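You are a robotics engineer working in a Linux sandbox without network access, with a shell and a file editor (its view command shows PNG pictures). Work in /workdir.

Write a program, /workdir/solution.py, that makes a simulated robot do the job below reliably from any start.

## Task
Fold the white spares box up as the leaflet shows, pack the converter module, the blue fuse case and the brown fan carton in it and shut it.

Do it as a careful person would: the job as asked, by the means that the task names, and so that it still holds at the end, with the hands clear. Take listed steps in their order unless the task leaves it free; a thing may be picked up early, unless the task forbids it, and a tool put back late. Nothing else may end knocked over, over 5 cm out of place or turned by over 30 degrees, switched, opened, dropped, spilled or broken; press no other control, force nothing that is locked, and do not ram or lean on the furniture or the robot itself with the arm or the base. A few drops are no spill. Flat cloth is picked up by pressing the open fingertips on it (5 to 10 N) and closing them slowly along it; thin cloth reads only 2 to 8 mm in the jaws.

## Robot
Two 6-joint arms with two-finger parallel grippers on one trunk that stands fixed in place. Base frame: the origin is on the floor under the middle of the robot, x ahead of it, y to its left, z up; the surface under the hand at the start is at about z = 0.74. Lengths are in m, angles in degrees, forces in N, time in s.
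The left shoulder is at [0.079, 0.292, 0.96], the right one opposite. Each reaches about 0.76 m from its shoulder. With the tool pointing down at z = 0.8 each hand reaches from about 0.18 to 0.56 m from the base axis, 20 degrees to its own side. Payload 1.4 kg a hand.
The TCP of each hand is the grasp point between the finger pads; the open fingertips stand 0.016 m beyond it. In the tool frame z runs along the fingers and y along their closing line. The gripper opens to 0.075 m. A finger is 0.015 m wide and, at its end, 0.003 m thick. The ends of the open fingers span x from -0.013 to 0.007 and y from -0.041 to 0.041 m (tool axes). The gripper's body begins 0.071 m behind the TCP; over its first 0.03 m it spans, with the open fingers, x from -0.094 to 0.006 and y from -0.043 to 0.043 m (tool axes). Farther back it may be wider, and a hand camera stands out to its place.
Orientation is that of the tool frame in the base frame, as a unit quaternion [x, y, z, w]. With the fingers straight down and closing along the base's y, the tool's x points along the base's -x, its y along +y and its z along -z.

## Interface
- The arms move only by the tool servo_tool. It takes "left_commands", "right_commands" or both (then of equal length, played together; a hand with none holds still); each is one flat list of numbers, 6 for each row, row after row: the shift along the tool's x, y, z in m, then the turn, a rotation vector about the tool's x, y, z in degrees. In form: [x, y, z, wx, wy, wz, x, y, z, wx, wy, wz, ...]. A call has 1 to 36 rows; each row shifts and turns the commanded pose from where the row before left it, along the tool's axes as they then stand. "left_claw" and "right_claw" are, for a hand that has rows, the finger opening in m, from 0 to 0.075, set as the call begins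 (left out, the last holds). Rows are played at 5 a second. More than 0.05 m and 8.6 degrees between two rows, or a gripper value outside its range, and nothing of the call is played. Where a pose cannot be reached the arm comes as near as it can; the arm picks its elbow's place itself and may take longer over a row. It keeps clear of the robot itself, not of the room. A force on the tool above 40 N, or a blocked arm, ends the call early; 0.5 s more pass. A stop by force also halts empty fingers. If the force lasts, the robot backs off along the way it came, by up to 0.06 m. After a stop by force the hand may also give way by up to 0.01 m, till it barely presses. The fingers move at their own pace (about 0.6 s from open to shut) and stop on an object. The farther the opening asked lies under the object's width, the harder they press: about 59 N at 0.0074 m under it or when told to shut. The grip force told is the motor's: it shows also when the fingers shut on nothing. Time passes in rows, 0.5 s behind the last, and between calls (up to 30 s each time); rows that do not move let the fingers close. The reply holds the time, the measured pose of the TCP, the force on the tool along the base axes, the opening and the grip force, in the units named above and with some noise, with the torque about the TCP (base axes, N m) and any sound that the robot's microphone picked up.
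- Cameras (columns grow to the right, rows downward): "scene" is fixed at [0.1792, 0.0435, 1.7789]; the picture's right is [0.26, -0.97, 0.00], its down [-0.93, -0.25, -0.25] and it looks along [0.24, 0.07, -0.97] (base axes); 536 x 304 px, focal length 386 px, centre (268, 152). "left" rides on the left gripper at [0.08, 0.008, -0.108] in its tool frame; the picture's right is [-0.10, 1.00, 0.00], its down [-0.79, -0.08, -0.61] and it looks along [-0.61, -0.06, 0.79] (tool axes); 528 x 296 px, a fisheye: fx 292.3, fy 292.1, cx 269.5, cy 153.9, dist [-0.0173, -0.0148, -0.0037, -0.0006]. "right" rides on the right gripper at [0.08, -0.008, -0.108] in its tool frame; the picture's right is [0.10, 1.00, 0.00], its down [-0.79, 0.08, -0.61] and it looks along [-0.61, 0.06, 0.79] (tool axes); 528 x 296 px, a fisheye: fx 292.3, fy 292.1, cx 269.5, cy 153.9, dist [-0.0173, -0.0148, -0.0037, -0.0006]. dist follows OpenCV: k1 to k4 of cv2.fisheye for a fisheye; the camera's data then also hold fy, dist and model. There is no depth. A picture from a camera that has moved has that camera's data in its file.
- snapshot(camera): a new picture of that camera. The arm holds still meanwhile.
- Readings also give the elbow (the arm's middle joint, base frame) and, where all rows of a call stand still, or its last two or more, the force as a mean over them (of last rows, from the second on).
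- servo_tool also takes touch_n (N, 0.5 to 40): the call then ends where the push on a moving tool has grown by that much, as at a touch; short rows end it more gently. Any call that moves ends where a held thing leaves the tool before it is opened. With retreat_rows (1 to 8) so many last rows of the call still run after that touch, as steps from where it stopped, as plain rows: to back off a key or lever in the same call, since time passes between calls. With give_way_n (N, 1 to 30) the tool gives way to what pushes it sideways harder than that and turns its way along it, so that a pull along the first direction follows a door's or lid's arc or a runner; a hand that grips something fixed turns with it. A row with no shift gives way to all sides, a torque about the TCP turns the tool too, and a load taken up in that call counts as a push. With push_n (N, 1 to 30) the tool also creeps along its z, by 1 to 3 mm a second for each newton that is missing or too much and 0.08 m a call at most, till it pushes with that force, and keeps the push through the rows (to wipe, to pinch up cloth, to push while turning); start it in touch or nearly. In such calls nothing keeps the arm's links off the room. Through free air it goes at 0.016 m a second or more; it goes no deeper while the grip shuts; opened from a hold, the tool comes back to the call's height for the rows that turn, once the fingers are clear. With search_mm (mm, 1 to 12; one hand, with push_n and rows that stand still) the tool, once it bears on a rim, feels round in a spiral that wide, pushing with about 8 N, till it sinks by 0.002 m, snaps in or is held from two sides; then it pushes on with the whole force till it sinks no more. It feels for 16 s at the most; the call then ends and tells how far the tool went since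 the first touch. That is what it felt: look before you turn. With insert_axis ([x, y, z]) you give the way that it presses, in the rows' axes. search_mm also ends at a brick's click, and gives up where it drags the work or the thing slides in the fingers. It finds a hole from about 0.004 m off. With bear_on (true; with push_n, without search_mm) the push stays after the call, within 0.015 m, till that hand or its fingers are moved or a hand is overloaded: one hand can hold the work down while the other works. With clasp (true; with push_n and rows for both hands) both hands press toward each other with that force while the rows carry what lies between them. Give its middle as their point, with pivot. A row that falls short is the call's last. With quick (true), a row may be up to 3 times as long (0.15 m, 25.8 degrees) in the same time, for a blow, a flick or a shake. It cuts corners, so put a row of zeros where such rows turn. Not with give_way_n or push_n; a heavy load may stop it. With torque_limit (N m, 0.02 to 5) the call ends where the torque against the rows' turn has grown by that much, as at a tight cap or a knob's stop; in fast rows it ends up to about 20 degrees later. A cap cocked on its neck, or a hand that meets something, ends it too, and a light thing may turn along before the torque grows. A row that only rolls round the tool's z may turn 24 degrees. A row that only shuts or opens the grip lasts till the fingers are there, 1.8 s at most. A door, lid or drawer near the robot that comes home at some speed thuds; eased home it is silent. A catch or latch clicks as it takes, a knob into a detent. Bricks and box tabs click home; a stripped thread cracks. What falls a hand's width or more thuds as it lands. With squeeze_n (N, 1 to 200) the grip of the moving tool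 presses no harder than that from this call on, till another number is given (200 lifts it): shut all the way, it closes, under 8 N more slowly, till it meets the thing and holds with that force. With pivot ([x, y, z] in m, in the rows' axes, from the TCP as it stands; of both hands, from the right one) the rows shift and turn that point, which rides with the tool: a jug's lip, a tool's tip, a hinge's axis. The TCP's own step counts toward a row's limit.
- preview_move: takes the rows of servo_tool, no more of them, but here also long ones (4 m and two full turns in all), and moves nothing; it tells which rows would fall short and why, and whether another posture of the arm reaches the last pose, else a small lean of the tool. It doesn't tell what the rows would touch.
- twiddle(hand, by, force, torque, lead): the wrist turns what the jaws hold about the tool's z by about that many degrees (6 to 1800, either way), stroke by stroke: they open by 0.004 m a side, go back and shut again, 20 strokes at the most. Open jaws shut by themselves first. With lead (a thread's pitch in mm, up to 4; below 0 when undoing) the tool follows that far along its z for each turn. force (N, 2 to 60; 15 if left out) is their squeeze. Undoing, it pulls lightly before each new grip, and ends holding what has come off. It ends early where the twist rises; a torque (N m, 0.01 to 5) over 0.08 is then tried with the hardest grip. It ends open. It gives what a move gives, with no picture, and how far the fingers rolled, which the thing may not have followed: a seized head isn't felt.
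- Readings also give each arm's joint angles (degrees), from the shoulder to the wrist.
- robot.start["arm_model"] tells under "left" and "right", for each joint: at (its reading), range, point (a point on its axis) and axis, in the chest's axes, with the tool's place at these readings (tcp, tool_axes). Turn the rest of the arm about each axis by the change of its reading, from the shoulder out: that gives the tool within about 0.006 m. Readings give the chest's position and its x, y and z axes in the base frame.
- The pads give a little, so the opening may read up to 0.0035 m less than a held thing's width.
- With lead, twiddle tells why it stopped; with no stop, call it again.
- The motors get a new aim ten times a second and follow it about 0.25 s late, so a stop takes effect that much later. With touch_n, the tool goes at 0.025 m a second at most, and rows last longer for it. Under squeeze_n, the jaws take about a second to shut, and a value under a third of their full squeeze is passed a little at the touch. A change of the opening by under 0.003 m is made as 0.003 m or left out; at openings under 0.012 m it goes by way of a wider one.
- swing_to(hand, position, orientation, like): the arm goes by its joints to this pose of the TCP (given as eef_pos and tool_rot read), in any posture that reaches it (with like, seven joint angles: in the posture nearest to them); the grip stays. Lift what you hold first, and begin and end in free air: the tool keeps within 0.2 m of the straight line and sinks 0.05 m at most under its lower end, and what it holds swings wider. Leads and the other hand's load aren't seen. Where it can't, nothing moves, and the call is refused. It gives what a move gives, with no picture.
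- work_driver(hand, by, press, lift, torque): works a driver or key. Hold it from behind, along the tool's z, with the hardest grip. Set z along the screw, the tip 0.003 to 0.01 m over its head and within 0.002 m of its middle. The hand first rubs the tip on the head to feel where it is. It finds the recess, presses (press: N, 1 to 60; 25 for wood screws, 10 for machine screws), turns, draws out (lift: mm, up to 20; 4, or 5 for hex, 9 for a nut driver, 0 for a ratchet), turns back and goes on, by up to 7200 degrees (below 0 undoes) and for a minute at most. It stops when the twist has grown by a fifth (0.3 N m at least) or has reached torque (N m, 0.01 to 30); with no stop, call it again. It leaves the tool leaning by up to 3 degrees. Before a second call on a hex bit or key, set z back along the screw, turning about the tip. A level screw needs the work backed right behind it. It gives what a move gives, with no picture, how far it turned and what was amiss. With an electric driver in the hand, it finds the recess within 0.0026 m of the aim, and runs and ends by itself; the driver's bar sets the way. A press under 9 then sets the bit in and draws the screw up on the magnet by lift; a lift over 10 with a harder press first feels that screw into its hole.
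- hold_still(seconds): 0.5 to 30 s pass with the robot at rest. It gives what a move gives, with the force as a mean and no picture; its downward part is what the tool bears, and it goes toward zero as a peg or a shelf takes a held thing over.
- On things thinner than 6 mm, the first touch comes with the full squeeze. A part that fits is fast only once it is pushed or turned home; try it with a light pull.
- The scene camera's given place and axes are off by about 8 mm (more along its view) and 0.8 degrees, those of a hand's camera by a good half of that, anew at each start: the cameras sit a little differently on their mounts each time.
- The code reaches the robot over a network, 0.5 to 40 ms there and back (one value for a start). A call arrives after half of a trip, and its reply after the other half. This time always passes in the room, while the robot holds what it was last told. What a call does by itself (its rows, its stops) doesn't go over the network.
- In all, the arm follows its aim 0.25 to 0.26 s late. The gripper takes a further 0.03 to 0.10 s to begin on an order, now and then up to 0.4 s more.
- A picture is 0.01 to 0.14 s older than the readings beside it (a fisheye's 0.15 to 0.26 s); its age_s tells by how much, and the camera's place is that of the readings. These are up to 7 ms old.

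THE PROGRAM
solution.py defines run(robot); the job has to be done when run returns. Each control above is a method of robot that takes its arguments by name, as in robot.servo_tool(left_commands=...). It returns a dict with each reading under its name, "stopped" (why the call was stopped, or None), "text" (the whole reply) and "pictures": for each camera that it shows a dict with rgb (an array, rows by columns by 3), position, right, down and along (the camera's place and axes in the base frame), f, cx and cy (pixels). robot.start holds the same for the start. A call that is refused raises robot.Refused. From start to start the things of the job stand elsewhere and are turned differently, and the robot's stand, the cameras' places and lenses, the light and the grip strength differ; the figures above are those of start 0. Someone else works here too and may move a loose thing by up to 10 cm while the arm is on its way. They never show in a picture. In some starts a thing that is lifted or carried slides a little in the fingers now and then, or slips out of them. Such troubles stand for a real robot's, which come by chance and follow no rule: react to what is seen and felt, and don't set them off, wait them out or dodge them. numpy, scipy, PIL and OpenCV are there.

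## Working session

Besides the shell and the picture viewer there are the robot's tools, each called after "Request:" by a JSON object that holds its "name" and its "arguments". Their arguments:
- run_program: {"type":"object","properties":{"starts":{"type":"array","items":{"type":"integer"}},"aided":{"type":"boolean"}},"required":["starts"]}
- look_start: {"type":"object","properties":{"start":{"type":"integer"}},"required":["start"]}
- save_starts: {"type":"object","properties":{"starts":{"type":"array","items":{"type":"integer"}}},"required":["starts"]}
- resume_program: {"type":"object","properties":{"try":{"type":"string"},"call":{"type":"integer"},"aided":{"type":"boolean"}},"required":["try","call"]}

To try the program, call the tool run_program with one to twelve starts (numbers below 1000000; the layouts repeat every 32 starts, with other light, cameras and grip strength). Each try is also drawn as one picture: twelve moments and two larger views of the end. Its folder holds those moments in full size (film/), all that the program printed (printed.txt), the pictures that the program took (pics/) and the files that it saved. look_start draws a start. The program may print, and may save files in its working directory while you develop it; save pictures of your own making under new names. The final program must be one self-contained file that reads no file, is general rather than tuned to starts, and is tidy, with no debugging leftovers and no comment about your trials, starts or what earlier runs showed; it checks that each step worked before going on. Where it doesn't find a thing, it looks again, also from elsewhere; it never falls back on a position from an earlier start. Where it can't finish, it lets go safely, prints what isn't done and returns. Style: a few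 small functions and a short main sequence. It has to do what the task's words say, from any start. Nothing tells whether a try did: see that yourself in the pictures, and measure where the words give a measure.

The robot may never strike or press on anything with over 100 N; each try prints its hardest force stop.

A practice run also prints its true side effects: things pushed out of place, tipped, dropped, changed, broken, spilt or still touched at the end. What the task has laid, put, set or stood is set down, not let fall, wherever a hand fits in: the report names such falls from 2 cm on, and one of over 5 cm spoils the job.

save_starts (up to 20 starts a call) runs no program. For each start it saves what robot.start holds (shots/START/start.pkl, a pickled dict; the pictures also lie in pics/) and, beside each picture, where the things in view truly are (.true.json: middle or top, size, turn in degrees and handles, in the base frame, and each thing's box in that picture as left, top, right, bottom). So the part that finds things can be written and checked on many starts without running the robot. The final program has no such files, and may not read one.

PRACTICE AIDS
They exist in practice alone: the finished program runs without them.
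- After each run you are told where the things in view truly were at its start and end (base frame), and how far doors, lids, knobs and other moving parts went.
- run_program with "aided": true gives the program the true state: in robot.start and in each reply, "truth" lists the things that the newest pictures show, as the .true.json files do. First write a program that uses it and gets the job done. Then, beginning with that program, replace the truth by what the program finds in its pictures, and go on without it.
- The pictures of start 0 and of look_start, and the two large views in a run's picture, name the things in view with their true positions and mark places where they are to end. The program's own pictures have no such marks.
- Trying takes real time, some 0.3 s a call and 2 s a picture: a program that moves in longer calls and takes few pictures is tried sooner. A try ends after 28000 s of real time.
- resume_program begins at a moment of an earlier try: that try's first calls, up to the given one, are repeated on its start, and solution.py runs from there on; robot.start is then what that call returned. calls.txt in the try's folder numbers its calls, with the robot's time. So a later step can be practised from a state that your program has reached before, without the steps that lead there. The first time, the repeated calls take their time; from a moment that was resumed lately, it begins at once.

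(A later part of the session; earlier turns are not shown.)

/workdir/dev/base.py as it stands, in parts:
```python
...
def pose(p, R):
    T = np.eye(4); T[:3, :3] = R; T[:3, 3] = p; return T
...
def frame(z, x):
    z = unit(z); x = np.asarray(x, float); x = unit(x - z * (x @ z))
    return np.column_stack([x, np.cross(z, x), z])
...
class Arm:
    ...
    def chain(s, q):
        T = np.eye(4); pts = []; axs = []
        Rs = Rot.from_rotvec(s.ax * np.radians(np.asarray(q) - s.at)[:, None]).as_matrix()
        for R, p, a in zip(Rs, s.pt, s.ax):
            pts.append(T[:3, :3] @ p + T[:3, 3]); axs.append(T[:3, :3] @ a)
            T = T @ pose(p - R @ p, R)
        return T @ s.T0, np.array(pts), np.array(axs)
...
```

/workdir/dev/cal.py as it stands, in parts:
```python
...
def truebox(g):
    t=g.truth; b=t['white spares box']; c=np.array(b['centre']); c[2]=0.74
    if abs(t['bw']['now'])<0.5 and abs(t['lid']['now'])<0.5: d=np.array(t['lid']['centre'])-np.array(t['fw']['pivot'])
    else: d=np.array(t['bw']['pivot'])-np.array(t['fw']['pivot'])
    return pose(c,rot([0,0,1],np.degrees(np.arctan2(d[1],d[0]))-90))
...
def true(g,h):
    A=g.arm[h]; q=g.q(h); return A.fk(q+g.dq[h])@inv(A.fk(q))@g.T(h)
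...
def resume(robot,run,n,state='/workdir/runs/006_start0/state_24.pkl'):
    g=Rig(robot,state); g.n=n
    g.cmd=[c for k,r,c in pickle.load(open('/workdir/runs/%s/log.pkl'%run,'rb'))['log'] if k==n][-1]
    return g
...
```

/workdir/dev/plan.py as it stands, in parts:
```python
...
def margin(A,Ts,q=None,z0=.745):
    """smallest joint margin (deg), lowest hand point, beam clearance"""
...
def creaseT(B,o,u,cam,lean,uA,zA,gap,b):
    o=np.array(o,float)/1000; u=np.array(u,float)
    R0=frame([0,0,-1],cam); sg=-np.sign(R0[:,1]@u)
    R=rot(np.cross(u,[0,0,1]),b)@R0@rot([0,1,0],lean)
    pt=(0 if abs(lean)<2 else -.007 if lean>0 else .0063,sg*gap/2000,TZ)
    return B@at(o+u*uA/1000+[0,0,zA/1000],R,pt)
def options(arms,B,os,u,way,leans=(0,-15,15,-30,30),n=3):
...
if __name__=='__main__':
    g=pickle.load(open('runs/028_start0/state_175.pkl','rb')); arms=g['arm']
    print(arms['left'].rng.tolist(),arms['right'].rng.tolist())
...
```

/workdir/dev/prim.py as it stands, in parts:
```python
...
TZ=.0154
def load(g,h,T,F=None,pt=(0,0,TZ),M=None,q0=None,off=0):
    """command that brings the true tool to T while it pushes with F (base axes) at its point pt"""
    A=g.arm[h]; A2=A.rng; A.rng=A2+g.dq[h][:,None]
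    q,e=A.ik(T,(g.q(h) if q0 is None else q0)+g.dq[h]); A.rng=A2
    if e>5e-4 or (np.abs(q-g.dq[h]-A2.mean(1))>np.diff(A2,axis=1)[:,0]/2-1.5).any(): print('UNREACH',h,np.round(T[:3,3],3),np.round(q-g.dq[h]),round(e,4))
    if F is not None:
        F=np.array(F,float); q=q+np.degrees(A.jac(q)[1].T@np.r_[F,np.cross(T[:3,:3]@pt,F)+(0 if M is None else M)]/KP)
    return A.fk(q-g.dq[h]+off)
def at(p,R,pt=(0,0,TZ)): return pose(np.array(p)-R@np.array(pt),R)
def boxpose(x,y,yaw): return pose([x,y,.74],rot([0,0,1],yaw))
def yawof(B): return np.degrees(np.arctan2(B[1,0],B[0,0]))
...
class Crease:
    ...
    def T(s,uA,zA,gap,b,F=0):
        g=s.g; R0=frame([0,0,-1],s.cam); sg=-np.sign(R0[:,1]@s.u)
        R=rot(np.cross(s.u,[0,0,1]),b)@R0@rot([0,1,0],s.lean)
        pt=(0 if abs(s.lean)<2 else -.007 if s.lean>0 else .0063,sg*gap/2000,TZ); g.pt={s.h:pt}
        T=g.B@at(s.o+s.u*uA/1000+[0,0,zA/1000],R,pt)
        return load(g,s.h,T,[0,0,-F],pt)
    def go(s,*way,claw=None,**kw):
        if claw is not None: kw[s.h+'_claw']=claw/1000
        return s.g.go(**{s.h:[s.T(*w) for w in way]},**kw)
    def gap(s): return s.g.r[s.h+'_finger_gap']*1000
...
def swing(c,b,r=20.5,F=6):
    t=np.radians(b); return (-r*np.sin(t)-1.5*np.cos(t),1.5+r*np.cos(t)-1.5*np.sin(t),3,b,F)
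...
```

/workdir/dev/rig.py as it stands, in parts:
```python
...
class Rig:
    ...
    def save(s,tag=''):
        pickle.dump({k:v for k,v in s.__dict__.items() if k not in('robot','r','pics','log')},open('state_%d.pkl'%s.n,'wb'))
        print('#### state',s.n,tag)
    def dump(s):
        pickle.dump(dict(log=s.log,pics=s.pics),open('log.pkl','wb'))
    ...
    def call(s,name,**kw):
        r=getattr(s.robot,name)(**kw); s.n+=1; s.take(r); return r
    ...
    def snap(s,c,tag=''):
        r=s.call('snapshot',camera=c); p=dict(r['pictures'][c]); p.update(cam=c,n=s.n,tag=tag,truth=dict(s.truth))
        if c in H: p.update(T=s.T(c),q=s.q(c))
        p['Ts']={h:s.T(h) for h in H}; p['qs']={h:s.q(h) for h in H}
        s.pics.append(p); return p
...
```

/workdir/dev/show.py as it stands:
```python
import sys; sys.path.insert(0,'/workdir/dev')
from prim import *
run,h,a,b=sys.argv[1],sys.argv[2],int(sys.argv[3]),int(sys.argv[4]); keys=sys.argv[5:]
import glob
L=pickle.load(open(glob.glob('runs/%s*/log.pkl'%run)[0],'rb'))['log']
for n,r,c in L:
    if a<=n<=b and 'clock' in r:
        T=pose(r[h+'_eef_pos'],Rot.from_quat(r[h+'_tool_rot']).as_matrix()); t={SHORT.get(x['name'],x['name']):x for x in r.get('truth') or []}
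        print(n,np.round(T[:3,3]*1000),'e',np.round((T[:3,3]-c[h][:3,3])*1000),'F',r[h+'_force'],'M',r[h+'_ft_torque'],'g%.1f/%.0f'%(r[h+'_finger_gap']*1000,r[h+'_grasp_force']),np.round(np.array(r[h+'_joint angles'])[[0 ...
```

View /workdir/v/map0.png

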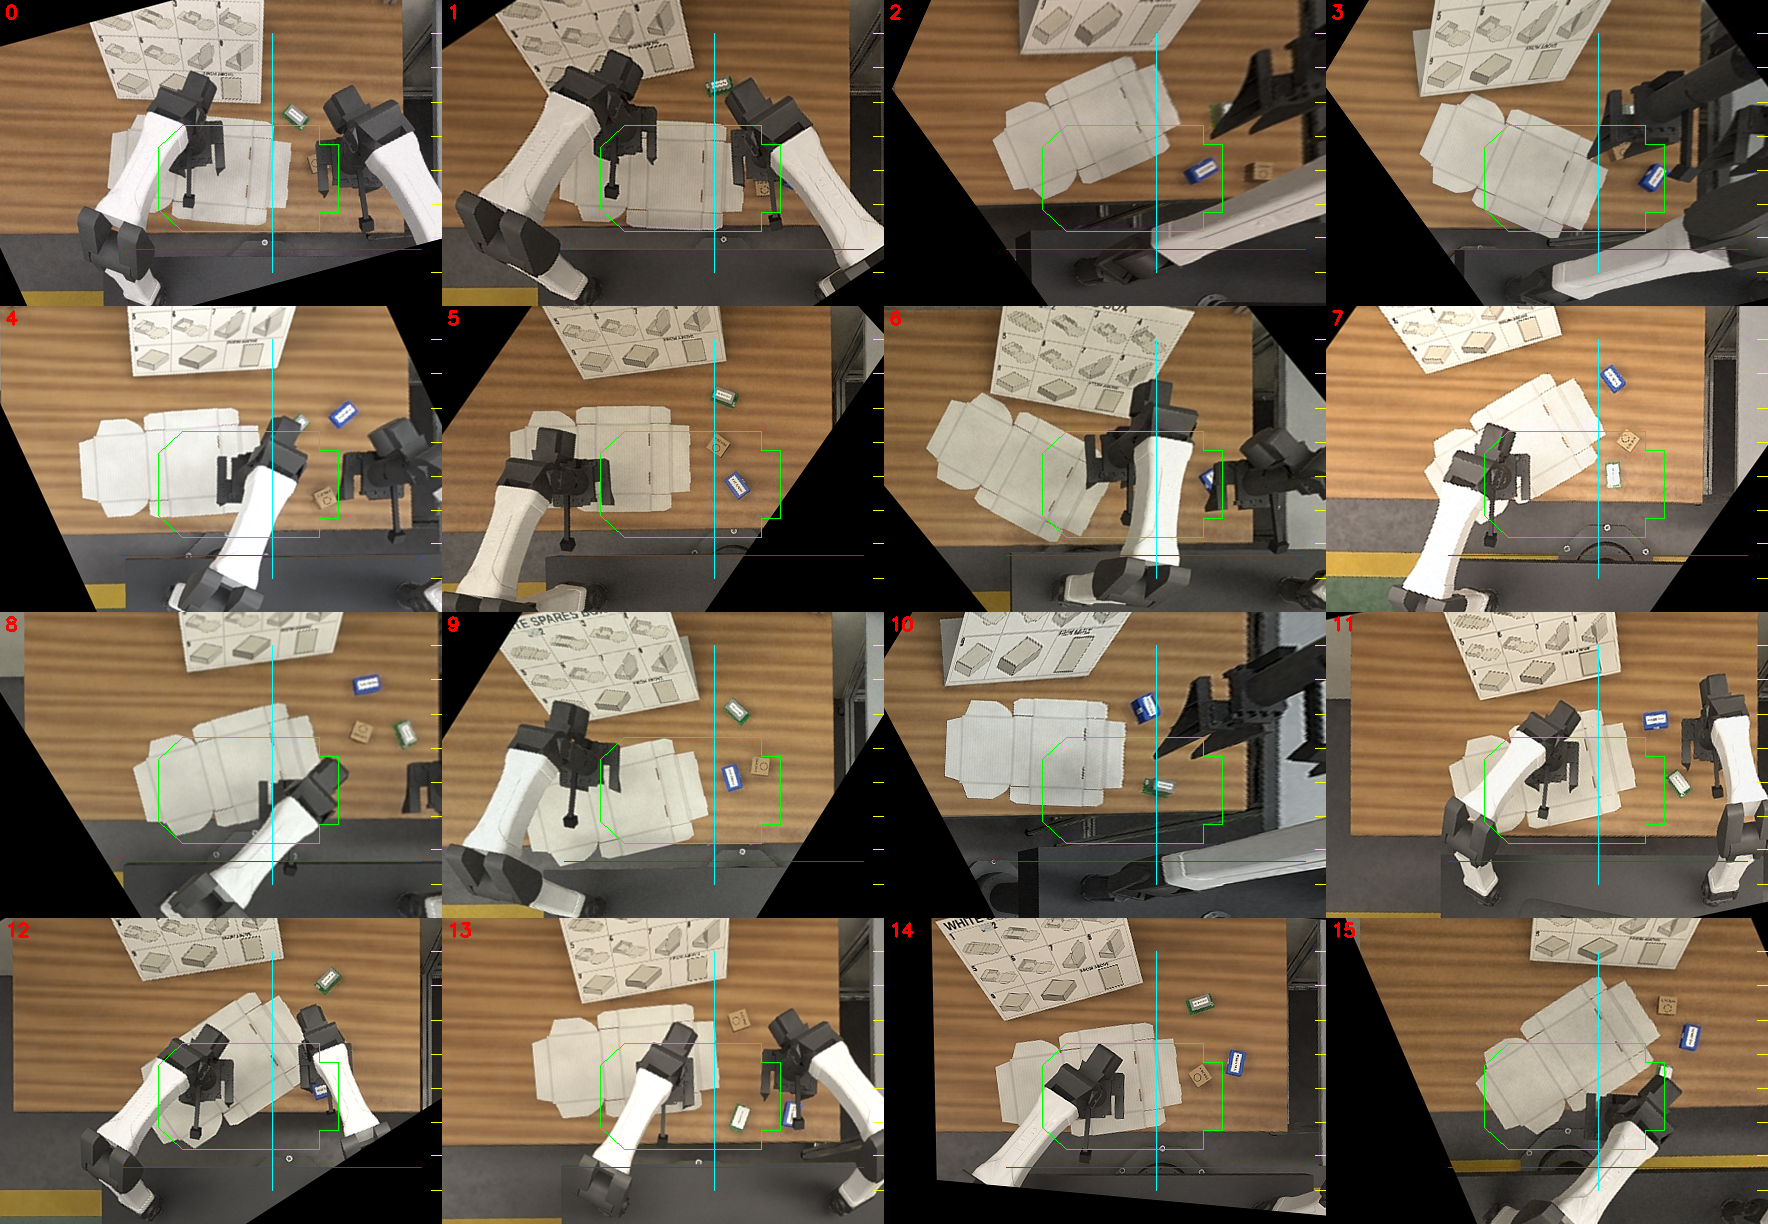

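```bash
cd /workdir; cat >> dev/plan.py <<'E'
E
cat > dev/act.py <<'E'
from plan import *
def best_q(A,T,q0=None):
    rs=[]
    for j6 in(-80,0,80):
        s=A.at.copy(); s[5]=j6; rs.append(A.ik(T,s))
    return min(rs,key=lambda r:r[1])[0]
def up(T,z): T=T.copy(); T[2,3]=max(T[2,3],z); return T
def travel(g,h,T,z=.85,claw=None):
    """to the true pose T by way of height z"""
    A=g.arm[h]; kw={} if claw is None else {h+'_claw':claw/1000}
    q0=A.ik(up(true(g,h),z),g.q(h)+g.dq[h])[0]; q1=best_q(A,up(T,z))
    if true(g,h)[2,3]<z-.005: g.go(**{h:A.fk(q0-g.dq[h])})
    n=int(np.abs(q1-q0).max()/12)+1; W=[]
    for k in range(1,n+1):
        q=q0+(q1-q0)*k/n; X=A.fk(q)
        if X[2,3]<z-.01: q=A.ik(up(X,z),q)[0]
        W.append(A.fk(q-g.dq[h]))
    g.go(**{h:W},step=.045,turn=8,squeeze_n=200,**kw)
    g.go(**{h:load(g,h,T)})
def settle(g,h,T,n=2,F=None,pt=(0,0,TZ)):
    A=g.arm[h]; off=np.zeros(6)
    for _ in range(n):
        off=off+.7*(A.ik(T,g.q(h)+g.dq[h])[0]-g.dq[h]-g.q(h)); g.go(**{h:load(g,h,T,F,pt,off=off)})
    return off
def crease(g,o,u,way,hands=H,leans=(0,-15,15,-30,30)):
    r=[x for x in options(g.arm,g.B,o,u,way,leans,n=99) if x[1] in hands][0]; print(r)
    c=Crease(g,r[1],r[2],u,r[3],r[4]); c.true=lambda *w:creaseT(g.B,r[2],u,r[3],r[4],*w)
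    return c
def slide(g,h,Tb,B1):
    """carry the pinched box to B1; Tb: tool pose in the box frame"""
    B0=g.B; d=inv(B0)@B1; n=int(max(np.linalg.norm(d[:2,3])/.025,abs(yawof(d))/6))+1
    W=[pose(B0[:3,3]+(B1[:3,3]-B0[:3,3])*k/n,rot([0,0,1],yawof(B0)+yawof(d)*k/n))@Tb for k in range(1,n+1)]
    g.go(**{h:[load(g,h,T) for T in W]}); settle(g,h,W[-1]); g.B=B1
def park(g,h):
    s=1 if h=='left' else -1
    travel(g,h,pose([.30,.36*s,.97],DOWN),claw=75)
def ratchet(c,key,r,tops=(20,32,32,32,32,32),sq=16,F=28,b0=-2.5,hold=8):
    g=c.g; a=lambda: g.truth[key]['now']
    for i,top in enumerate(tops):
        e=r*np.cos(np.radians(a())); w=e+10; d=min(20,(75-e)*.62)
        c.go((-d,12,75,b0),claw=75,squeeze_n=200); c.go((-d,3,75,b0,3),step=.005); c.go((-d/2-5,3,w,b0,3),claw=w,still=1)
        c.go((-d/2-5,3,w,b0,F)); c.go((-d/2-5,3,w,b0,F),claw=w-3.5,still=1); f0=g.r[c.h+'_grasp_force']
        c.go((-d/2-5,3,w,b0,F),claw=0,squeeze_n=sq,still=2); a1=a(); w=c.gap()
        if w<25: print('pinched',a1); return True
        c.go((-8,3,w,top/2,F),(-6,3,w-3,top,F),turn=6,still=1); a2=a(); g.call('hold_still',seconds=hold); o=(a2,a(),round(c.gap()))
        c.go((-6,3,c.gap()+8,top,8),claw=min(75,c.gap()+8),still=1,squeeze_n=200); c.go((-10,3,75,top,3),claw=75,still=1); c.go((-15,12,75,0)); g.B=truebox(g)
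        print(g.n,'squeezed',a1,f0,round(w),'top',o,'rest',a())
E
cat > solution.py <<'E'
import sys; sys.path.insert(0,'/workdir/dev')
from act import *
def run(robot):
    g=resume(robot,'028_start0',175)
    try: main(g)
    finally: g.dump()
def main(g):
    g.snap('scene'); g.B=truebox(g)
    c=crease(g,[(101.5,0,0)],(1,0,0),[(-15,30,40,-10)],['left'],(0,))
    travel(g,'left',c.true(-15,70,40,-10),claw=40); c.go((-15,30,40,-10)); c.go((3,30,3,-10),claw=0,still=4)
    slide(g,'left',inv(g.B)@c.true(3,30,3,-10),boxpose(.40,.15,25)); c.go((-15,30,40,-10),claw=40,still=2); c.go((-15,70,40,-10)); g.snap('scene'); rep(g,'slid',['left'])
    g.B=truebox(g); g.save()
    c=crease(g,[(-101.5,d,0) for d in(-45,0,45)],(-1,0,0),[(-12,3,70,0),(-8,3,50,20),(-45,3,45,40)])
    travel(g,c.h,c.true(-12,40,75,0),claw=75); g.snap(c.h)
    ratchet(c,'sL',53.5); rep(g,'done',[c.h]); g.save()
E
```

```text
(no output)
```

Request:
{"name": "resume_program", "arguments": {"try": "028_start0", "call": 175, "aided": true}}

```text
start 0: the program ran to its end; ended at 433 s after 66 calls; force stops 0; side effects: sp box is still touched; sp box left side is still touched; picture: runs/029_start0/film.png
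truly, at the start (base frame, m): white spares box middle [0.415, 0.133, 0.741], turned -5.0 degrees; converter module middle [0.571, -0.081, 0.749], turned -130.0 degrees; white spares box inside top [0.415, 0.135, 0.743], turned -5.0 degrees; blue fuse case middle [0.406, -0.308, 0.749], turned -120.0 degrees; brown fan carton middle [0.434, -0.145, 0.749], turned 18.0 degrees; white spares box left side middle [0.287, 0.144, 0.741], turned to 0.0 degrees (shut 90.0, open 0.0); white spares box back wall middle [0.424, 0.241, 0.741], turned to -0.0 degrees (shut 90.0, open 0.0); white spares box left back ear middle [0.297, 0.251, 0.741], turned to 0.0 degrees (shut 90.0, open 0.0); white spares box front wall middle [0.406, 0.025, 0.741], turned to -0.0 degrees (shut 90.0, open 0.0); white spares box left front ear middle [0.278, 0.037, 0.741], turned to -0.0 degrees (shut 90.0, open 0.0); white spares box wall top middle [0.403, -0.005, 0.741], turned to -0.0 degrees (shut 90.0, open 0.0); white spares box right side middle [0.543, 0.122, 0.741], turned to 0.0 degrees (shut 90.0, open 0.0); white spares box lid middle [0.433, 0.344, 0.741], turned to 0.0 degrees (shut 90.0, open 0.0); white spares box left lid wing middle [0.317, 0.357, 0.741], turned to 0.0 degrees (shut 90.0, open 0.0); white spares box right back ear middle [0.552, 0.229, 0.741], turned to 0.0 degrees (shut 90.0, open 0.0); white spares box inner wall middle [0.4, -0.034, 0.741], turned to -0.0 degrees (shut 90.0, open 0.0)
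truly, at the end (base frame, m): white spares box middle [0.424, 0.153, 0.741], turned 27.0 degrees; converter module middle [0.571, -0.081, 0.749], turned -130.0 degrees; white spares box inside top [0.423, 0.154, 0.743], turned 27.0 degrees; blue fuse case middle [0.406, -0.308, 0.749], turned -120.0 degrees; brown fan carton middle [0.434, -0.145, 0.749], turned 18.0 degrees; white spares box left side middle [0.331, 0.106, 0.768], turned to 85.1 degrees (shut 90.0, open 0.0); white spares box left back ear middle [0.283, 0.202, 0.768], turned to 0.1 degrees (shut 90.0, open 0.0); white spares box left front ear middle [0.379, 0.01, 0.768], turned to 0.2 degrees (shut 90.0, open 0.0); white spares box back wall middle [0.375, 0.249, 0.742], turned to 0.2 degrees (shut 90.0, open 0.0); white spares box front wall middle [0.472, 0.056, 0.742], turned to 0.2 degrees (shut 90.0, open 0.0); white spares box wall top middle [0.486, 0.029, 0.742], turned to -0.1 degrees (shut 90.0, open 0.0); white spares box inner wall middle [0.499, 0.003, 0.742], turned to -0.0 degrees (shut 90.0, open 0.0); white spares box right side middle [0.519, 0.201, 0.768], turned to 79.4 degrees (shut 90.0, open 0.0); white spares box left lid wing middle [0.222, 0.292, 0.742], turned to 0.2 degrees (shut 90.0, open 0.0); white spares box lid middle [0.329, 0.342, 0.742], turned to -0.1 degrees (shut 90.0, open 0.0); white spares box right back ear middle [0.471, 0.297, 0.767], turned to -0.9 degrees (shut 90.0, open 0.0)
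truly, parts that move: white spares box left side turns from 90 (shut) to 0 (open) degrees: 0 at the start, 0 to 85.1 on the way, 85.1 at the end; white spares box back wall turns from 90 (shut) to 0 (open) degrees: -0 at the start, -0.3 to 1.7 on the way, 0.2 at the end; white spares box left back ear turns from 90 (shut) to 0 (open) degrees: 0 at the start, 0 to 0.1 on the way, 0.1 at the end; white spares box front wall turns from 90 (shut) to 0 (open) degrees: -0 at the start, -0 to 0.5 on the way, 0.2 at the end; white spares box left front ear turns from 90 (shut) to 0 (open) degrees: -0 at the start, -0 to 0.3 on the way, 0.2 at the end; white spares box wall top turns from 90 (shut) to 0 (open) degrees: -0 at the start, -0.1 to -0 on the way, -0.1 at the end; white spares box right side turns from 90 (shut) to 0 (open) degrees: 0 at the start, 0 to 80.1 on the way, 79.4 at the end; white spares box lid turns from 90 (shut) to 0 (open) degrees: 0 at the start, -0.3 to 2.9 on the way, -0.1 at the end
(25.0, 'left', (101.5, 0, 0), [0, 1, 0], 0, 29, 99, 219, [25, 49, 82, 59, 87, -71])
[187] slid | l tip[83.2  8.8 62.3] F[ 0.6 -0.4 -0.7] g40.0  | box [ 2. -8.] -0.2 t0 | bw=-0.2 fw=0.2 sR=79.7 lid=0.2 ebR=-1.0 wR=0.3 efR=-1.0
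#### state 187 
(22.0, 'left', (-101.5, 0, 0), [0, 1, 0], -15, 28, 49, 49, [19, 53, 86, 60, 52, -47])
202 squeezed 0.6 15.2 63 top (25.0, 25.0, 60) rest 9.4
213 squeezed 9.9 14.8 62 top (45.0, 43.2, 49) rest 19.7
224 squeezed 21.2 12.8 60 top (54.1, 54.1, 47) rest 27.1
235 squeezed 28.6 12.0 56 top (65.3, 62.5, 44) rest 32.7
pinched 85.1
[241] done | l tip[-81.1   5.   -1.5] F[ 1.4  0.5 25.8] g11.5  | box [-1. -0.] -0.3 t0 | sL=85.1 bw=0.2 fw=0.2 efL=0.2 sR=79.4 wL=0.2 ebR=-0.9
#### state 241
```

```bash
cd /workdir; cat >> dev/act.py <<'E'
def bt(g,tip,z,x,pt=(0,0,TZ)): return g.B@at(np.array(tip,float)/1000,frame(z,x),pt)
def lean(az,deg):
    """tool direction, deg off the vertical toward azimuth az"""
    a,d=np.radians([az,deg]); return np.array([np.cos(a)*np.sin(d),np.sin(a)*np.sin(d),-np.cos(d)])
def hold(g,h,spot,z,x,F=25):
    T=lambda k:bt(g,np.r_[spot,3]-np.array(z)*k,z,x)
    print('hold margin',np.round(margin(g.arm[h],[T(0)])[:3],3))
    travel(g,h,T(80),claw=0); g.go(**{h:load(g,h,T(8))}); settle(g,h,T(8),1); g.go(**{h:load(g,h,T(0),[0,0,-3])},step=.004); g.go(**{h:load(g,h,T(0),[0,0,-F])})
def unhold(g,h,d=.08):
    X=true(g,h); g.go(**{h:[load(g,h,X),load(g,h,pose(X[:3,3]+[0,0,d],X[:3,:3]))]},step=.02)
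def ear(g,h,sx,sy,z,x,key,top=135,r=42,zt=32,hold=20):
    sk='sR' if sx>0 else 'sL'; th=np.radians(g.truth[sk]['now']); out=53*np.cos(th)
    def P(a,zz=zt,o=0):
        a=np.radians(a); d=np.array([-sx*np.sin(a),sy*np.cos(a)]); n=np.array([sx*np.cos(a),sy*np.sin(a)])
        return bt(g,np.r_[np.array([sx*101.5,sy*78.2])+r*d+(8+o)*n,zz],z,x)
    print('ear margin',np.round(margin(g.arm[h],[P(a) for a in(0,60,top)])[:3],3))
    travel(g,h,P(0,75,out+10),claw=0); g.go(**{h:load(g,h,P(0,zt,out+10))}); o=[]
    for a in range(0,top+1,15):
        g.go(**{h:load(g,h,P(a))}); o.append((a,g.truth[key]['now'],g.truth[sk]['now']))
    print(o); rep(g,key,[h]); g.call('hold_still',seconds=hold); m=g.truth[key]['now']
    g.go(**{h:[load(g,h,P(a)) for a in(top-20,top-40,top-60,top-75)]+[load(g,h,P(top-75,80))]}); print('max',m,'rest',g.truth[key]['now'],g.truth[sk]['now'])
E
cat > solution.py <<'E'
import sys; sys.path.insert(0,'/workdir/dev')
from act import *
def run(robot):
    g=resume(robot,'029_start0',241)
    try: main(g)
    finally: g.dump()
def main(g):
    g.B=truebox(g)
    c=crease(g,[(-101.5,0,0)],(-1,0,0),[(-12,3,70,0),(-8,3,50,20),(-45,3,45,40)])
    c.go((-10,3,11,0,0)); c.go((-10,22,24,0,0),claw=24,still=2,squeeze_n=200); g.B=truebox(g)
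    c.go((-1.5,22,3,0,0),claw=0,still=4); c.go(swing(c,12),swing(c,26),still=1); g.call('hold_still',seconds=30); rep(g,'swing',['left'])
    c.go(swing(c,10,F=0),swing(c,0,F=0)); g.B=truebox(g)
    slide(g,'left',inv(g.B)@c.true(-1.5,22,3,0),boxpose(.41,.13,5)); c.go((-20,22,60,0),claw=60,still=2); c.go((-20,70,60,0)); g.B=truebox(g); rep(g,'slid',['left'])
    hold(g,'left',(-35,45),lean(-70,25),(0,1,0)); g.snap('scene'); g.B=truebox(g); g.save()
    ear(g,'right',1,-1,lean(50,30),(0,-1,0),'efR')
    g.snap('scene'); g.save()
E
```

```text
(no output)
```

Request:
{"name": "resume_program", "arguments": {"try": "029_start0", "call": 241, "aided": true}}

```text
start 0: the program ran to its end; ended at 520 s after 35 calls; force stops 0; side effects: sp box is still touched; picture: runs/030_start0/film.png
truly, at the start (base frame, m): white spares box middle [0.415, 0.133, 0.741], turned -5.0 degrees; converter module middle [0.571, -0.081, 0.749], turned -130.0 degrees; white spares box inside top [0.415, 0.135, 0.743], turned -5.0 degrees; blue fuse case middle [0.406, -0.308, 0.749], turned -120.0 degrees; brown fan carton middle [0.434, -0.145, 0.749], turned 18.0 degrees; white spares box left side middle [0.287, 0.144, 0.741], turned to 0.0 degrees (shut 90.0, open 0.0); white spares box back wall middle [0.424, 0.241, 0.741], turned to -0.0 degrees (shut 90.0, open 0.0); white spares box left back ear middle [0.297, 0.251, 0.741], turned to 0.0 degrees (shut 90.0, open 0.0); white spares box front wall middle [0.406, 0.025, 0.741], turned to -0.0 degrees (shut 90.0, open 0.0); white spares box left front ear middle [0.278, 0.037, 0.741], turned to -0.0 degrees (shut 90.0, open 0.0); white spares box wall top middle [0.403, -0.005, 0.741], turned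 to -0.0 degrees (shut 90.0, open 0.0); white spares box right side middle [0.543, 0.122, 0.741], turned to 0.0 degrees (shut 90.0, open 0.0); white spares box lid middle [0.433, 0.344, 0.741], turned to 0.0 degrees (shut 90.0, open 0.0); white spares box left lid wing middle [0.317, 0.357, 0.741], turned to 0.0 degrees (shut 90.0, open 0.0); white spares box right back ear middle [0.552, 0.229, 0.741], turned to 0.0 degrees (shut 90.0, open 0.0); white spares box inner wall middle [0.4, -0.034, 0.741], turned to -0.0 degrees (shut 90.0, open 0.0)
truly, at the end (base frame, m): white spares box middle [0.419, 0.127, 0.741], turned 5.0 degrees; converter module middle [0.571, -0.081, 0.749], turned -130.0 degrees; white spares box inside top [0.419, 0.129, 0.743], turned 5.0 degrees; blue fuse case middle [0.406, -0.308, 0.749], turned -120.0 degrees; brown fan carton middle [0.434, -0.145, 0.749], turned 18.0 degrees; white spares box back wall middle [0.41, 0.235, 0.742], turned to 0.2 degrees (shut 90.0, open 0.0); white spares box right front ear middle [0.533, 0.029, 0.768], turned to 1.5 degrees (shut 90.0, open 0.0); white spares box left back ear middle [0.3, 0.225, 0.766], turned to 0.1 degrees (shut 90.0, open 0.0); white spares box left side middle [0.308, 0.118, 0.766], turned to 68.4 degrees (shut 90.0, open 0.0); white spares box front wall middle [0.428, 0.019, 0.742], turned to -0.0 degrees (shut 90.0, open 0.0); white spares box wall top middle [0.431, -0.011, 0.742], turned to 0.5 degrees (shut 90.0, open 0.0); white spares box inner wall middle [0.433, -0.04, 0.742], turned to 1.2 degrees (shut 90.0, open 0.0); white spares box right side middle [0.525, 0.136, 0.768], turned to 80.9 degrees (shut 90.0, open 0.0); white spares box right back ear middle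 [0.516, 0.243, 0.768], turned to -0.9 degrees (shut 90.0, open 0.0); white spares box lid middle [0.402, 0.338, 0.742], turned to -0.2 degrees (shut 90.0, open 0.0); white spares box left lid wing middle [0.285, 0.331, 0.742], turned to 0.2 degrees (shut 90.0, open 0.0)
truly, parts that move: white spares box left side turns from 90 (shut) to 0 (open) degrees: 0 at the start, 0 to 116.4 on the way, 68.4 at the end; white spares box back wall turns from 90 (shut) to 0 (open) degrees: -0 at the start, -0.4 to 1.3 on the way, 0.2 at the end; white spares box left back ear turns from 90 (shut) to 0 (open) degrees: 0 at the start, 0 to 0.1 on the way, 0.1 at the end; white spares box front wall turns from 90 (shut) to 0 (open) degrees: -0 at the start, -4.4 to 0.5 on the way, -0 at the end; white spares box left front ear turns from 90 (shut) to 0 (open) degrees: -0 at the start, -0 to 0.3 on the way, 0.2 at the end; white spares box wall top turns from 90 (shut) to 0 (open) degrees: -0 at the start, -0.1 to 2.1 on the way, 0.5 at the end; white spares box right side turns from 90 (shut) to 0 (open) degrees: 0 at the start, 0 to 123.3 on the way, 80.9 at the end; white spares box lid turns from 90 (shut) to 0 (open) degrees: 0 at the start, -0.3 to 0.2 on the way, -0.2 at the end
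(np.float64(21.4), 'left', (-101.5, 0, 0), [0, 1, 0], -15, 24, 49, 66, [17, 56, 80, 64, 52, -48])
[246] swing | l tip[-91.6   5.2  18.6] F[-1.2  1.7  6.2] g1.9  | box [ 0. -6.] -0.7 t0 | sL=116.4 fw=0.2 efL=0.2 sR=79.2 wL=0.2 ebR=-0.9 efR=-0.9
[252] slid | l tip[-92.4   7.3  66.2] F[ 1.2 -1.1 -0.2] g59.8  | box [0. 0.] 0.0 t0 | sL=68.6 efL=0.2 sR=79.2 wL=0.2 ebR=-0.9
hold margin [43.17   0.055  0.15 ]
#### state 260 
ear margin [55.9    0.078  0.231]
[(0, 6.5, 87.0), (15, 9.3, 96.4), (30, 10.8, 100.2), (45, 10.8, 105.8), (60, 10.9, 111.8), (75, 11.1, 114.4), (90, 10.5, 117.9), (105, 3.5, 121.5), (120, 1.2, 123.3), (135, 1.2, 121.5)]
[273] efR | r tip[ 81.7 -66.2  41. ] F[ 0.2 -2.2 -0.6] g0.0  | box [0. 0.] 0.0 t0 | sL=68.4 bw=0.2 wt=0.6 sR=121.5 lid=-0.2 wL=0.2 ebR=-0.9 iw=1.2 efR=1.2
max 1.2 rest 1.5 80.9
#### state 276
```

```bash
cd /workdir; python3 dev/show.py 030_start0 right 262 276 efR sR | cut -c1-220; python3 dev/show.py 030_start0 left 244 247 sL | cut -c1-220; ls runs/030_start0/film
```

```text
262 [548.  28. 850.] e [ 2. -3.  3.] F [0.6, 0.4, 1.9] M [-0.01, 0.07, -0.02] g0.0/40 [ 35  52  65  30  81 -58] efR=-0.9 sR=79.1
263 [549.  29. 807.] e [ 3. -2.  2.] F [0.3, 0.9, 0.5] M [-0.01, 0.08, -0.02] g0.0/40 [ 35  55  69  22  81 -58] efR=-0.9 sR=79.1
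264 [531.  27. 805.] e [ 6. -1.  1.] F [5.3, 3.3, 0.0] M [-0.01, 0.05, 0.02] g0.0/40 [ 36  51  77  17  81 -57] efR=6.5 sR=87.0
265 [520.  25. 805.] e [ 7. -1.  1.] F [2.2, 2.2, -0.5] M [0.0, 0.05, 0.03] g0.0/41 [ 36  49  82  15  81 -57] efR=9.3 sR=96.4
266 [514.  25. 807.] e [12. -2.  4.] F [3.5, 1.5, 0.7] M [-0.03, 0.0, 0.01] g0.0/40 [ 37  47  85  12  82 -56] efR=10.8 sR=100.2
267 [507.  25. 808.] e [16. -5.  5.] F [3.5, 0.6, 1.3] M [0.0, 0.03, -0.01] g0.0/40 [ 38  46  87  10  84 -55] efR=10.8 sR=105.8
268 [502.  26. 808.] e [ 20. -10.   5.] F [5.7, 0.6, -0.9] M [0.0, 0.05, 0.01] g0.0/40 [ 39  45  89  10  85 -54] efR=10.9 sR=111.8
269 [498.  28. 808.] e [ 24. -17.   5.] F [4.5, -1.3, 0.3] M [0.05, 0.01, 0.0] g0.0/40 [ 40  45  89  10  87 -53] efR=11.1 sR=114.4
270 [494.  33. 809.] e [ 24. -23.   6.] F [2.4, -3.5, 0.3] M [0.04, -0.02, 0.0] g0.0/40 [ 41  45  89  10  88 -52] efR=10.5 sR=117.9
271 [489.  50. 814.] e [ 21. -16.  11.] F [-0.1, -4.0, 1.6] M [-0.04, -0.09, 0.0] g0.0/40 [ 42  46  86  11  89 -51] efR=3.5 sR=121.5
272 [487.  65. 814.] e [ 18. -14.  10.] F [-0.1, -1.7, 0.8] M [-0.08, -0.1, -0.03] g0.0/40 [ 44  48  83  13  89 -50] efR=1.2 sR=123.3
273 [489.  79. 813.] e [ 16. -10.   9.] F [0.4, -2.2, -0.6] M [-0.01, -0.08, -0.01] g0.0/40 [ 44  50  78  15  88 -50] efR=1.2 sR=121.5
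274 [489.  80. 813.] e [ 15. -10.   9.] F [0.3, -2.0, 1.7] M [-0.01, -0.07, -0.03] g0.0/40 [ 44  50  78  15  88 -50] efR=1.2 sR=121.6
275 [481.  32. 841.] e [-0. -4. -9.] F [-1.4, -0.3, -0.7] M [-0.01, -0.07, 0.0] g0.0/40 [ 40  41  86  19  83 -54] efR=1.5 sR=80.9
244 [354. 108. 785.] e [-0. -2.  3.] F [-2.1, -0.3, 3.5] M [0.05, -0.1, 0.04] g1.9/59 [ 33  26 120  18  83 -32] sL=90.1
245 [368. 118. 774.] e [-3. -5. 13.] F [-2.8, 1.0, 5.9] M [-0.22, -0.15, 0.03] g1.9/59 [ 22  42  98  43  61 -43] sL=116.2
246 [368. 118. 774.] e [-3. -5. 13.] F [-2.1, 0.8, 6.1] M [-0.14, -0.11, -0.03] g1.9/59 [ 22  42  98  43  61 -43] sL=116.4
247 [354. 108. 785.] e [ 0. -2.  3.] F [1.0, -1.0, 5.5] M [0.04, 0.04, -0.08] g1.9/60 [ 33  26 120  19  82 -32] sL=91.4
00_303s.png
01_319s.png
02_344s.png
03_369s.png
04_394s.png
05_419s.png
06_419s.png
07_471s.png
08_485s.png
09_518s.png
10_520s.png
11_520s.png
```

View /workdir/runs/030_start0/film.png

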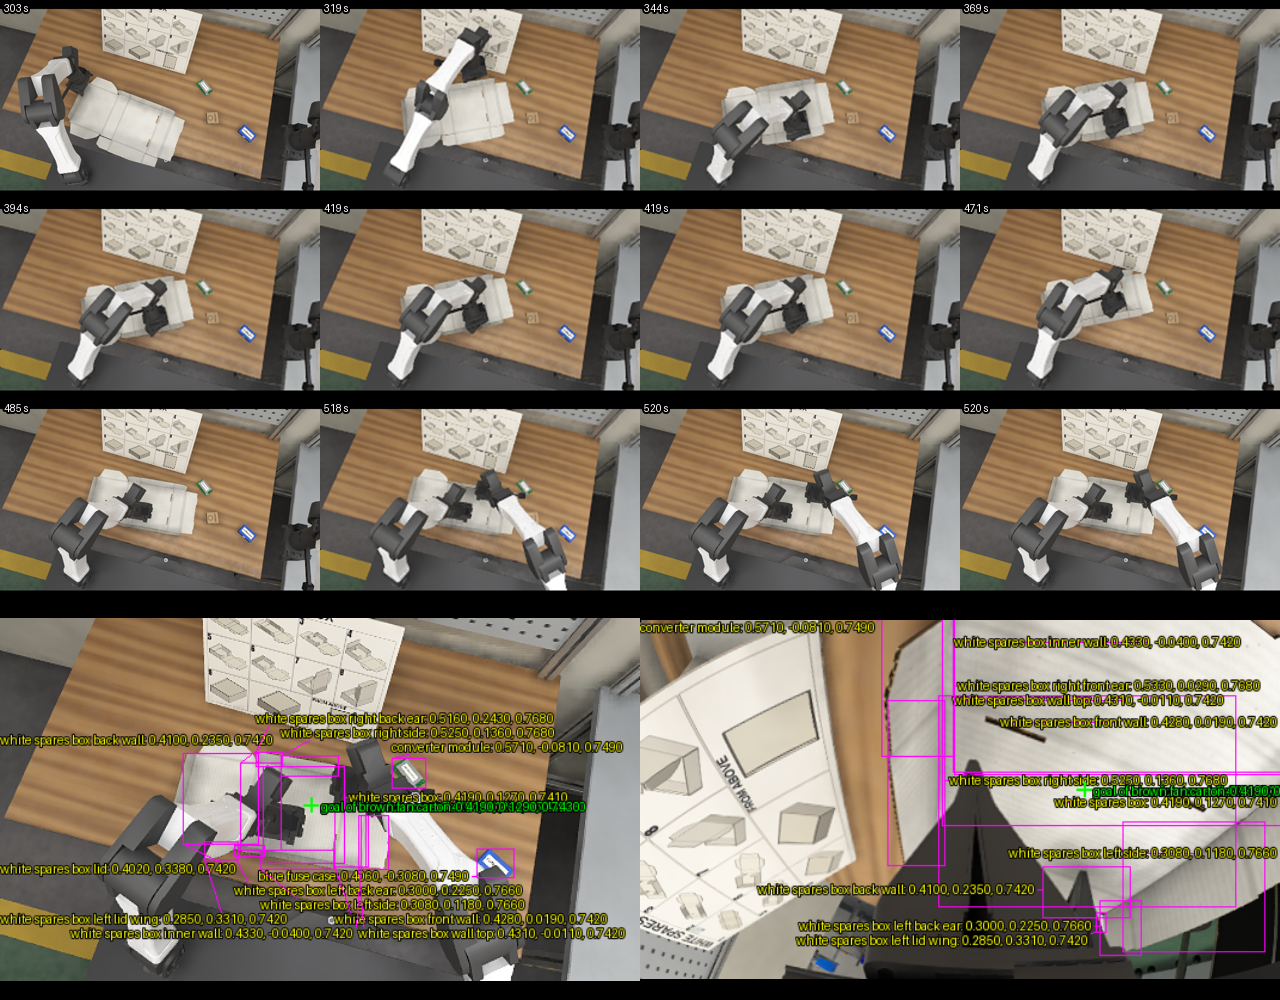

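```bash
cd /workdir
cat > dev/scan.py <<'E'
from act import *
S0=pickle.load(open('/workdir/runs/028_start0/state_175.pkl','rb')); arms=S0['arm']
TS=np.array([(0,0,10,6),(-8,0,-15,17),(-22,0,-45,32)]+[(x,y,-88,22) for x in(-76,-44,-12) for y in(-25,25)]+[(80,0,-108,24),(40,0,-115,14),(-43,0,-125,42)])/1000
def spheres(A,q):
    T,p,_=A.chain(q); t=np.linspace(0,1,6)[:,None]; w=app(T,TS[-1,:3])
    P=np.vstack([app(T,TS[:,:3]),p[1]+(p[2]-p[1])*t,p[2]+(p[3]-p[2])*t,p[3]+(p[4]-p[3])*t[::2],p[4]+(w-p[4])*t[::2]])
    return P,np.r_[TS[:,3],[.047]*15,[.042]*3]
def clear(a,b): return (np.linalg.norm(a[0][:,None]-b[0][None],axis=2)-a[1][:,None]-b[1][None]).min()
def earT(B,sx,sy,a,l,cs,r=36,zt=30):
    a=np.radians(a); d=np.array([-sx*np.sin(a),sy*np.cos(a),0]); l=np.radians(l)
    return B@at((np.array([sx*101.5,sy*78.2,zt])+r*d)/1000,frame(-np.sin(l)*d+[0,0,-np.cos(l)],cs*d))
def holders(B,h):
    out=[]
    for x in(-60,0,60):
        for y in(-50,0,50):
            p=app(B,[x/1000,y/1000,.003]); J=arms[h].pt[0]; az=np.degrees(np.arctan2(p[1]-J[1],p[0]-J[0]))
            for da,l in((0,15),(0,30),(-45,30),(45,30)):
                for ca in(90,-90):
                    T=at(p,frame(lean(az+da,l),lean(az+ca,90))); m,low,beam,qs=margin(arms[h],[T])
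                    if m>8 and beam>.04: out.append(((x,y,da,l,ca),spheres(arms[h],qs[0])))
    return out
if __name__=='__main__':
  import sys
  for x,y,yaw in eval(sys.argv[1]):
    B=boxpose(x,y,yaw); Hs={h:holders(B,h) for h in H}; print(x,y,yaw)
    for sx,sy in((1,-1),(1,1),(-1,-1),(-1,1)):
        res=[]
        for h,o in(H,H[::-1]):
            for l in(0,15,28):
                for cs in(1,-1):
                    m,low,beam,qs=margin(arms[h],[earT(B,sx,sy,a,l,cs) for a in(0,40,80,125)])
                    if m<3 or beam<.035 or not Hs[o]: continue
                    sp=[spheres(arms[h],q) for q in qs]
                    c,k=max((min(clear(s,v) for s in sp),k) for k,v in Hs[o])
                    res.append((min(m,20)+min(c*1000-40,0)-l/5,h,l,cs,int(m),int(c*1000),k))
        print('  ',sx,sy,[r[1:] for r in sorted(res,reverse=True)[:2]])
E
time python3 dev/scan.py "[(.40,.12,0),(.40,.2,0),(.40,.12,25),(.45,.12,0),(.45,.2,10),(.45,.12,30),(.40,0,0)]"
```

```text
0.4 0.12 0
   1 -1 []
   1 1 [('left', 0, 1, 34, 85, (-60, -50, 0, 30, -90)), ('left', 15, 1, 36, 50, (-60, -50, 0, 30, -90))]
   -1 -1 [('left', 0, -1, 39, -21, (0, 50, -45, 30, -90)), ('left', 15, -1, 13, -37, (-60, 0, 0, 30, -90))]
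   -1 1 [('left', 0, -1, 22, 45, (-60, -50, 45, 30, 90)), ('left', 15, -1, 33, 43, (-60, -50, 0, 30, -90))]
0.4 0.2 0
   1 -1 [('left', 0, 1, 6, 16, (-60, -50, 0, 30, -90))]
   1 1 [('left', 0, 1, 31, 86, (-60, -50, 0, 30, -90)), ('left', 15, 1, 25, 50, (-60, -50, 0, 30, -90))]
   -1 -1 [('left', 0, -1, 48, -19, (-60, 50, 0, 30, -90)), ('left', 15, -1, 26, -24, (0, 0, -45, 30, -90))]
   -1 1 [('left', 0, -1, 35, 47, (-60, -50, 0, 30, -90)), ('left', 15, -1, 36, 44, (-60, -50, 0, 30, -90))]
0.4 0.12 25
   1 -1 []
   1 1 [('left', 0, 1, 42, 90, (-60, -50, 45, 30, 90)), ('left', 15, 1, 43, 58, (-60, -50, 45, 30, 90))]
   -1 -1 [('right', 0, -1, 16, 43, (-60, 50, -45, 30, -90)), ('left', 0, -1, 23, -14, (-60, -50, -45, 30, -90))]
   -1 1 []
0.45 0.12 0
   1 -1 []
   1 1 [('left', 0, 1, 21, 85, (-60, -50, 0, 30, -90)), ('left', 15, 1, 27, 49, (-60, -50, 0, 30, -90))]
   -1 -1 [('left', 0, -1, 33, -25, (-60, 50, 0, 30, -90))]
   -1 1 [('left', 0, -1, 23, 48, (-60, -50, 0, 30, 90)), ('left', 15, -1, 25, 45, (-60, -50, 0, 30, 90))]
0.45 0.2 10
   1 -1 []
   1 1 [('left', 0, 1, 28, 84, (-60, -50, 0, 30, 90)), ('left', 15, 1, 33, 50, (-60, -50, 0, 30, 90))]
   -1 -1 [('left', 15, -1, 11, -6, (-60, -50, -45, 30, -90)), ('left', 0, -1, 38, -20, (-60, 0, -45, 30, -90))]
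   -1 1 [('left', 0, -1, 26, 50, (-60, -50, 45, 30, 90)), ('left', 15, -1, 30, 45, (-60, -50, 0, 30, 90))]
0.45 0.12 30
   1 -1 []
   1 1 [('left', 0, 1, 36, 87, (-60, -50, 45, 30, 90)), ('left', 15, 1, 40, 58, (-60, -50, 45, 30, 90))]
   -1 -1 [('right', 0, -1, 8, 47, (-60, 50, 0, 30, 90)), ('left', 0, -1, 10, -17, (-60, 0, 0, 30, -90))]
   -1 1 []
0.4 0 0
   1 -1 [('right', 0, 1, 24, 80, (-60, 50, -45, 30, -90)), ('right', 15, 1, 37, 49, (-60, 50, -45, 30, -90))]
   1 1 [('left', 0, 1, 24, 80, (-60, -50, 45, 30, 90)), ('left', 15, 1, 37, 49, (-60, -50, 45, 30, 90))]
   -1 -1 [('right', 15, -1, 5, 37, (-60, 50, -45, 30, -90)), ('left', 0, -1, 12, -38, (60, -50, 45, 30, 90))]
   -1 1 [('left', 15, -1, 5, 37, (-60, -50, 45, 30, 90)), ('right', 0, -1, 12, -38, (60, 50, -45, 30, -90))]
real	0m12.911s
user	0m12.813s
sys	0m0.122s
```

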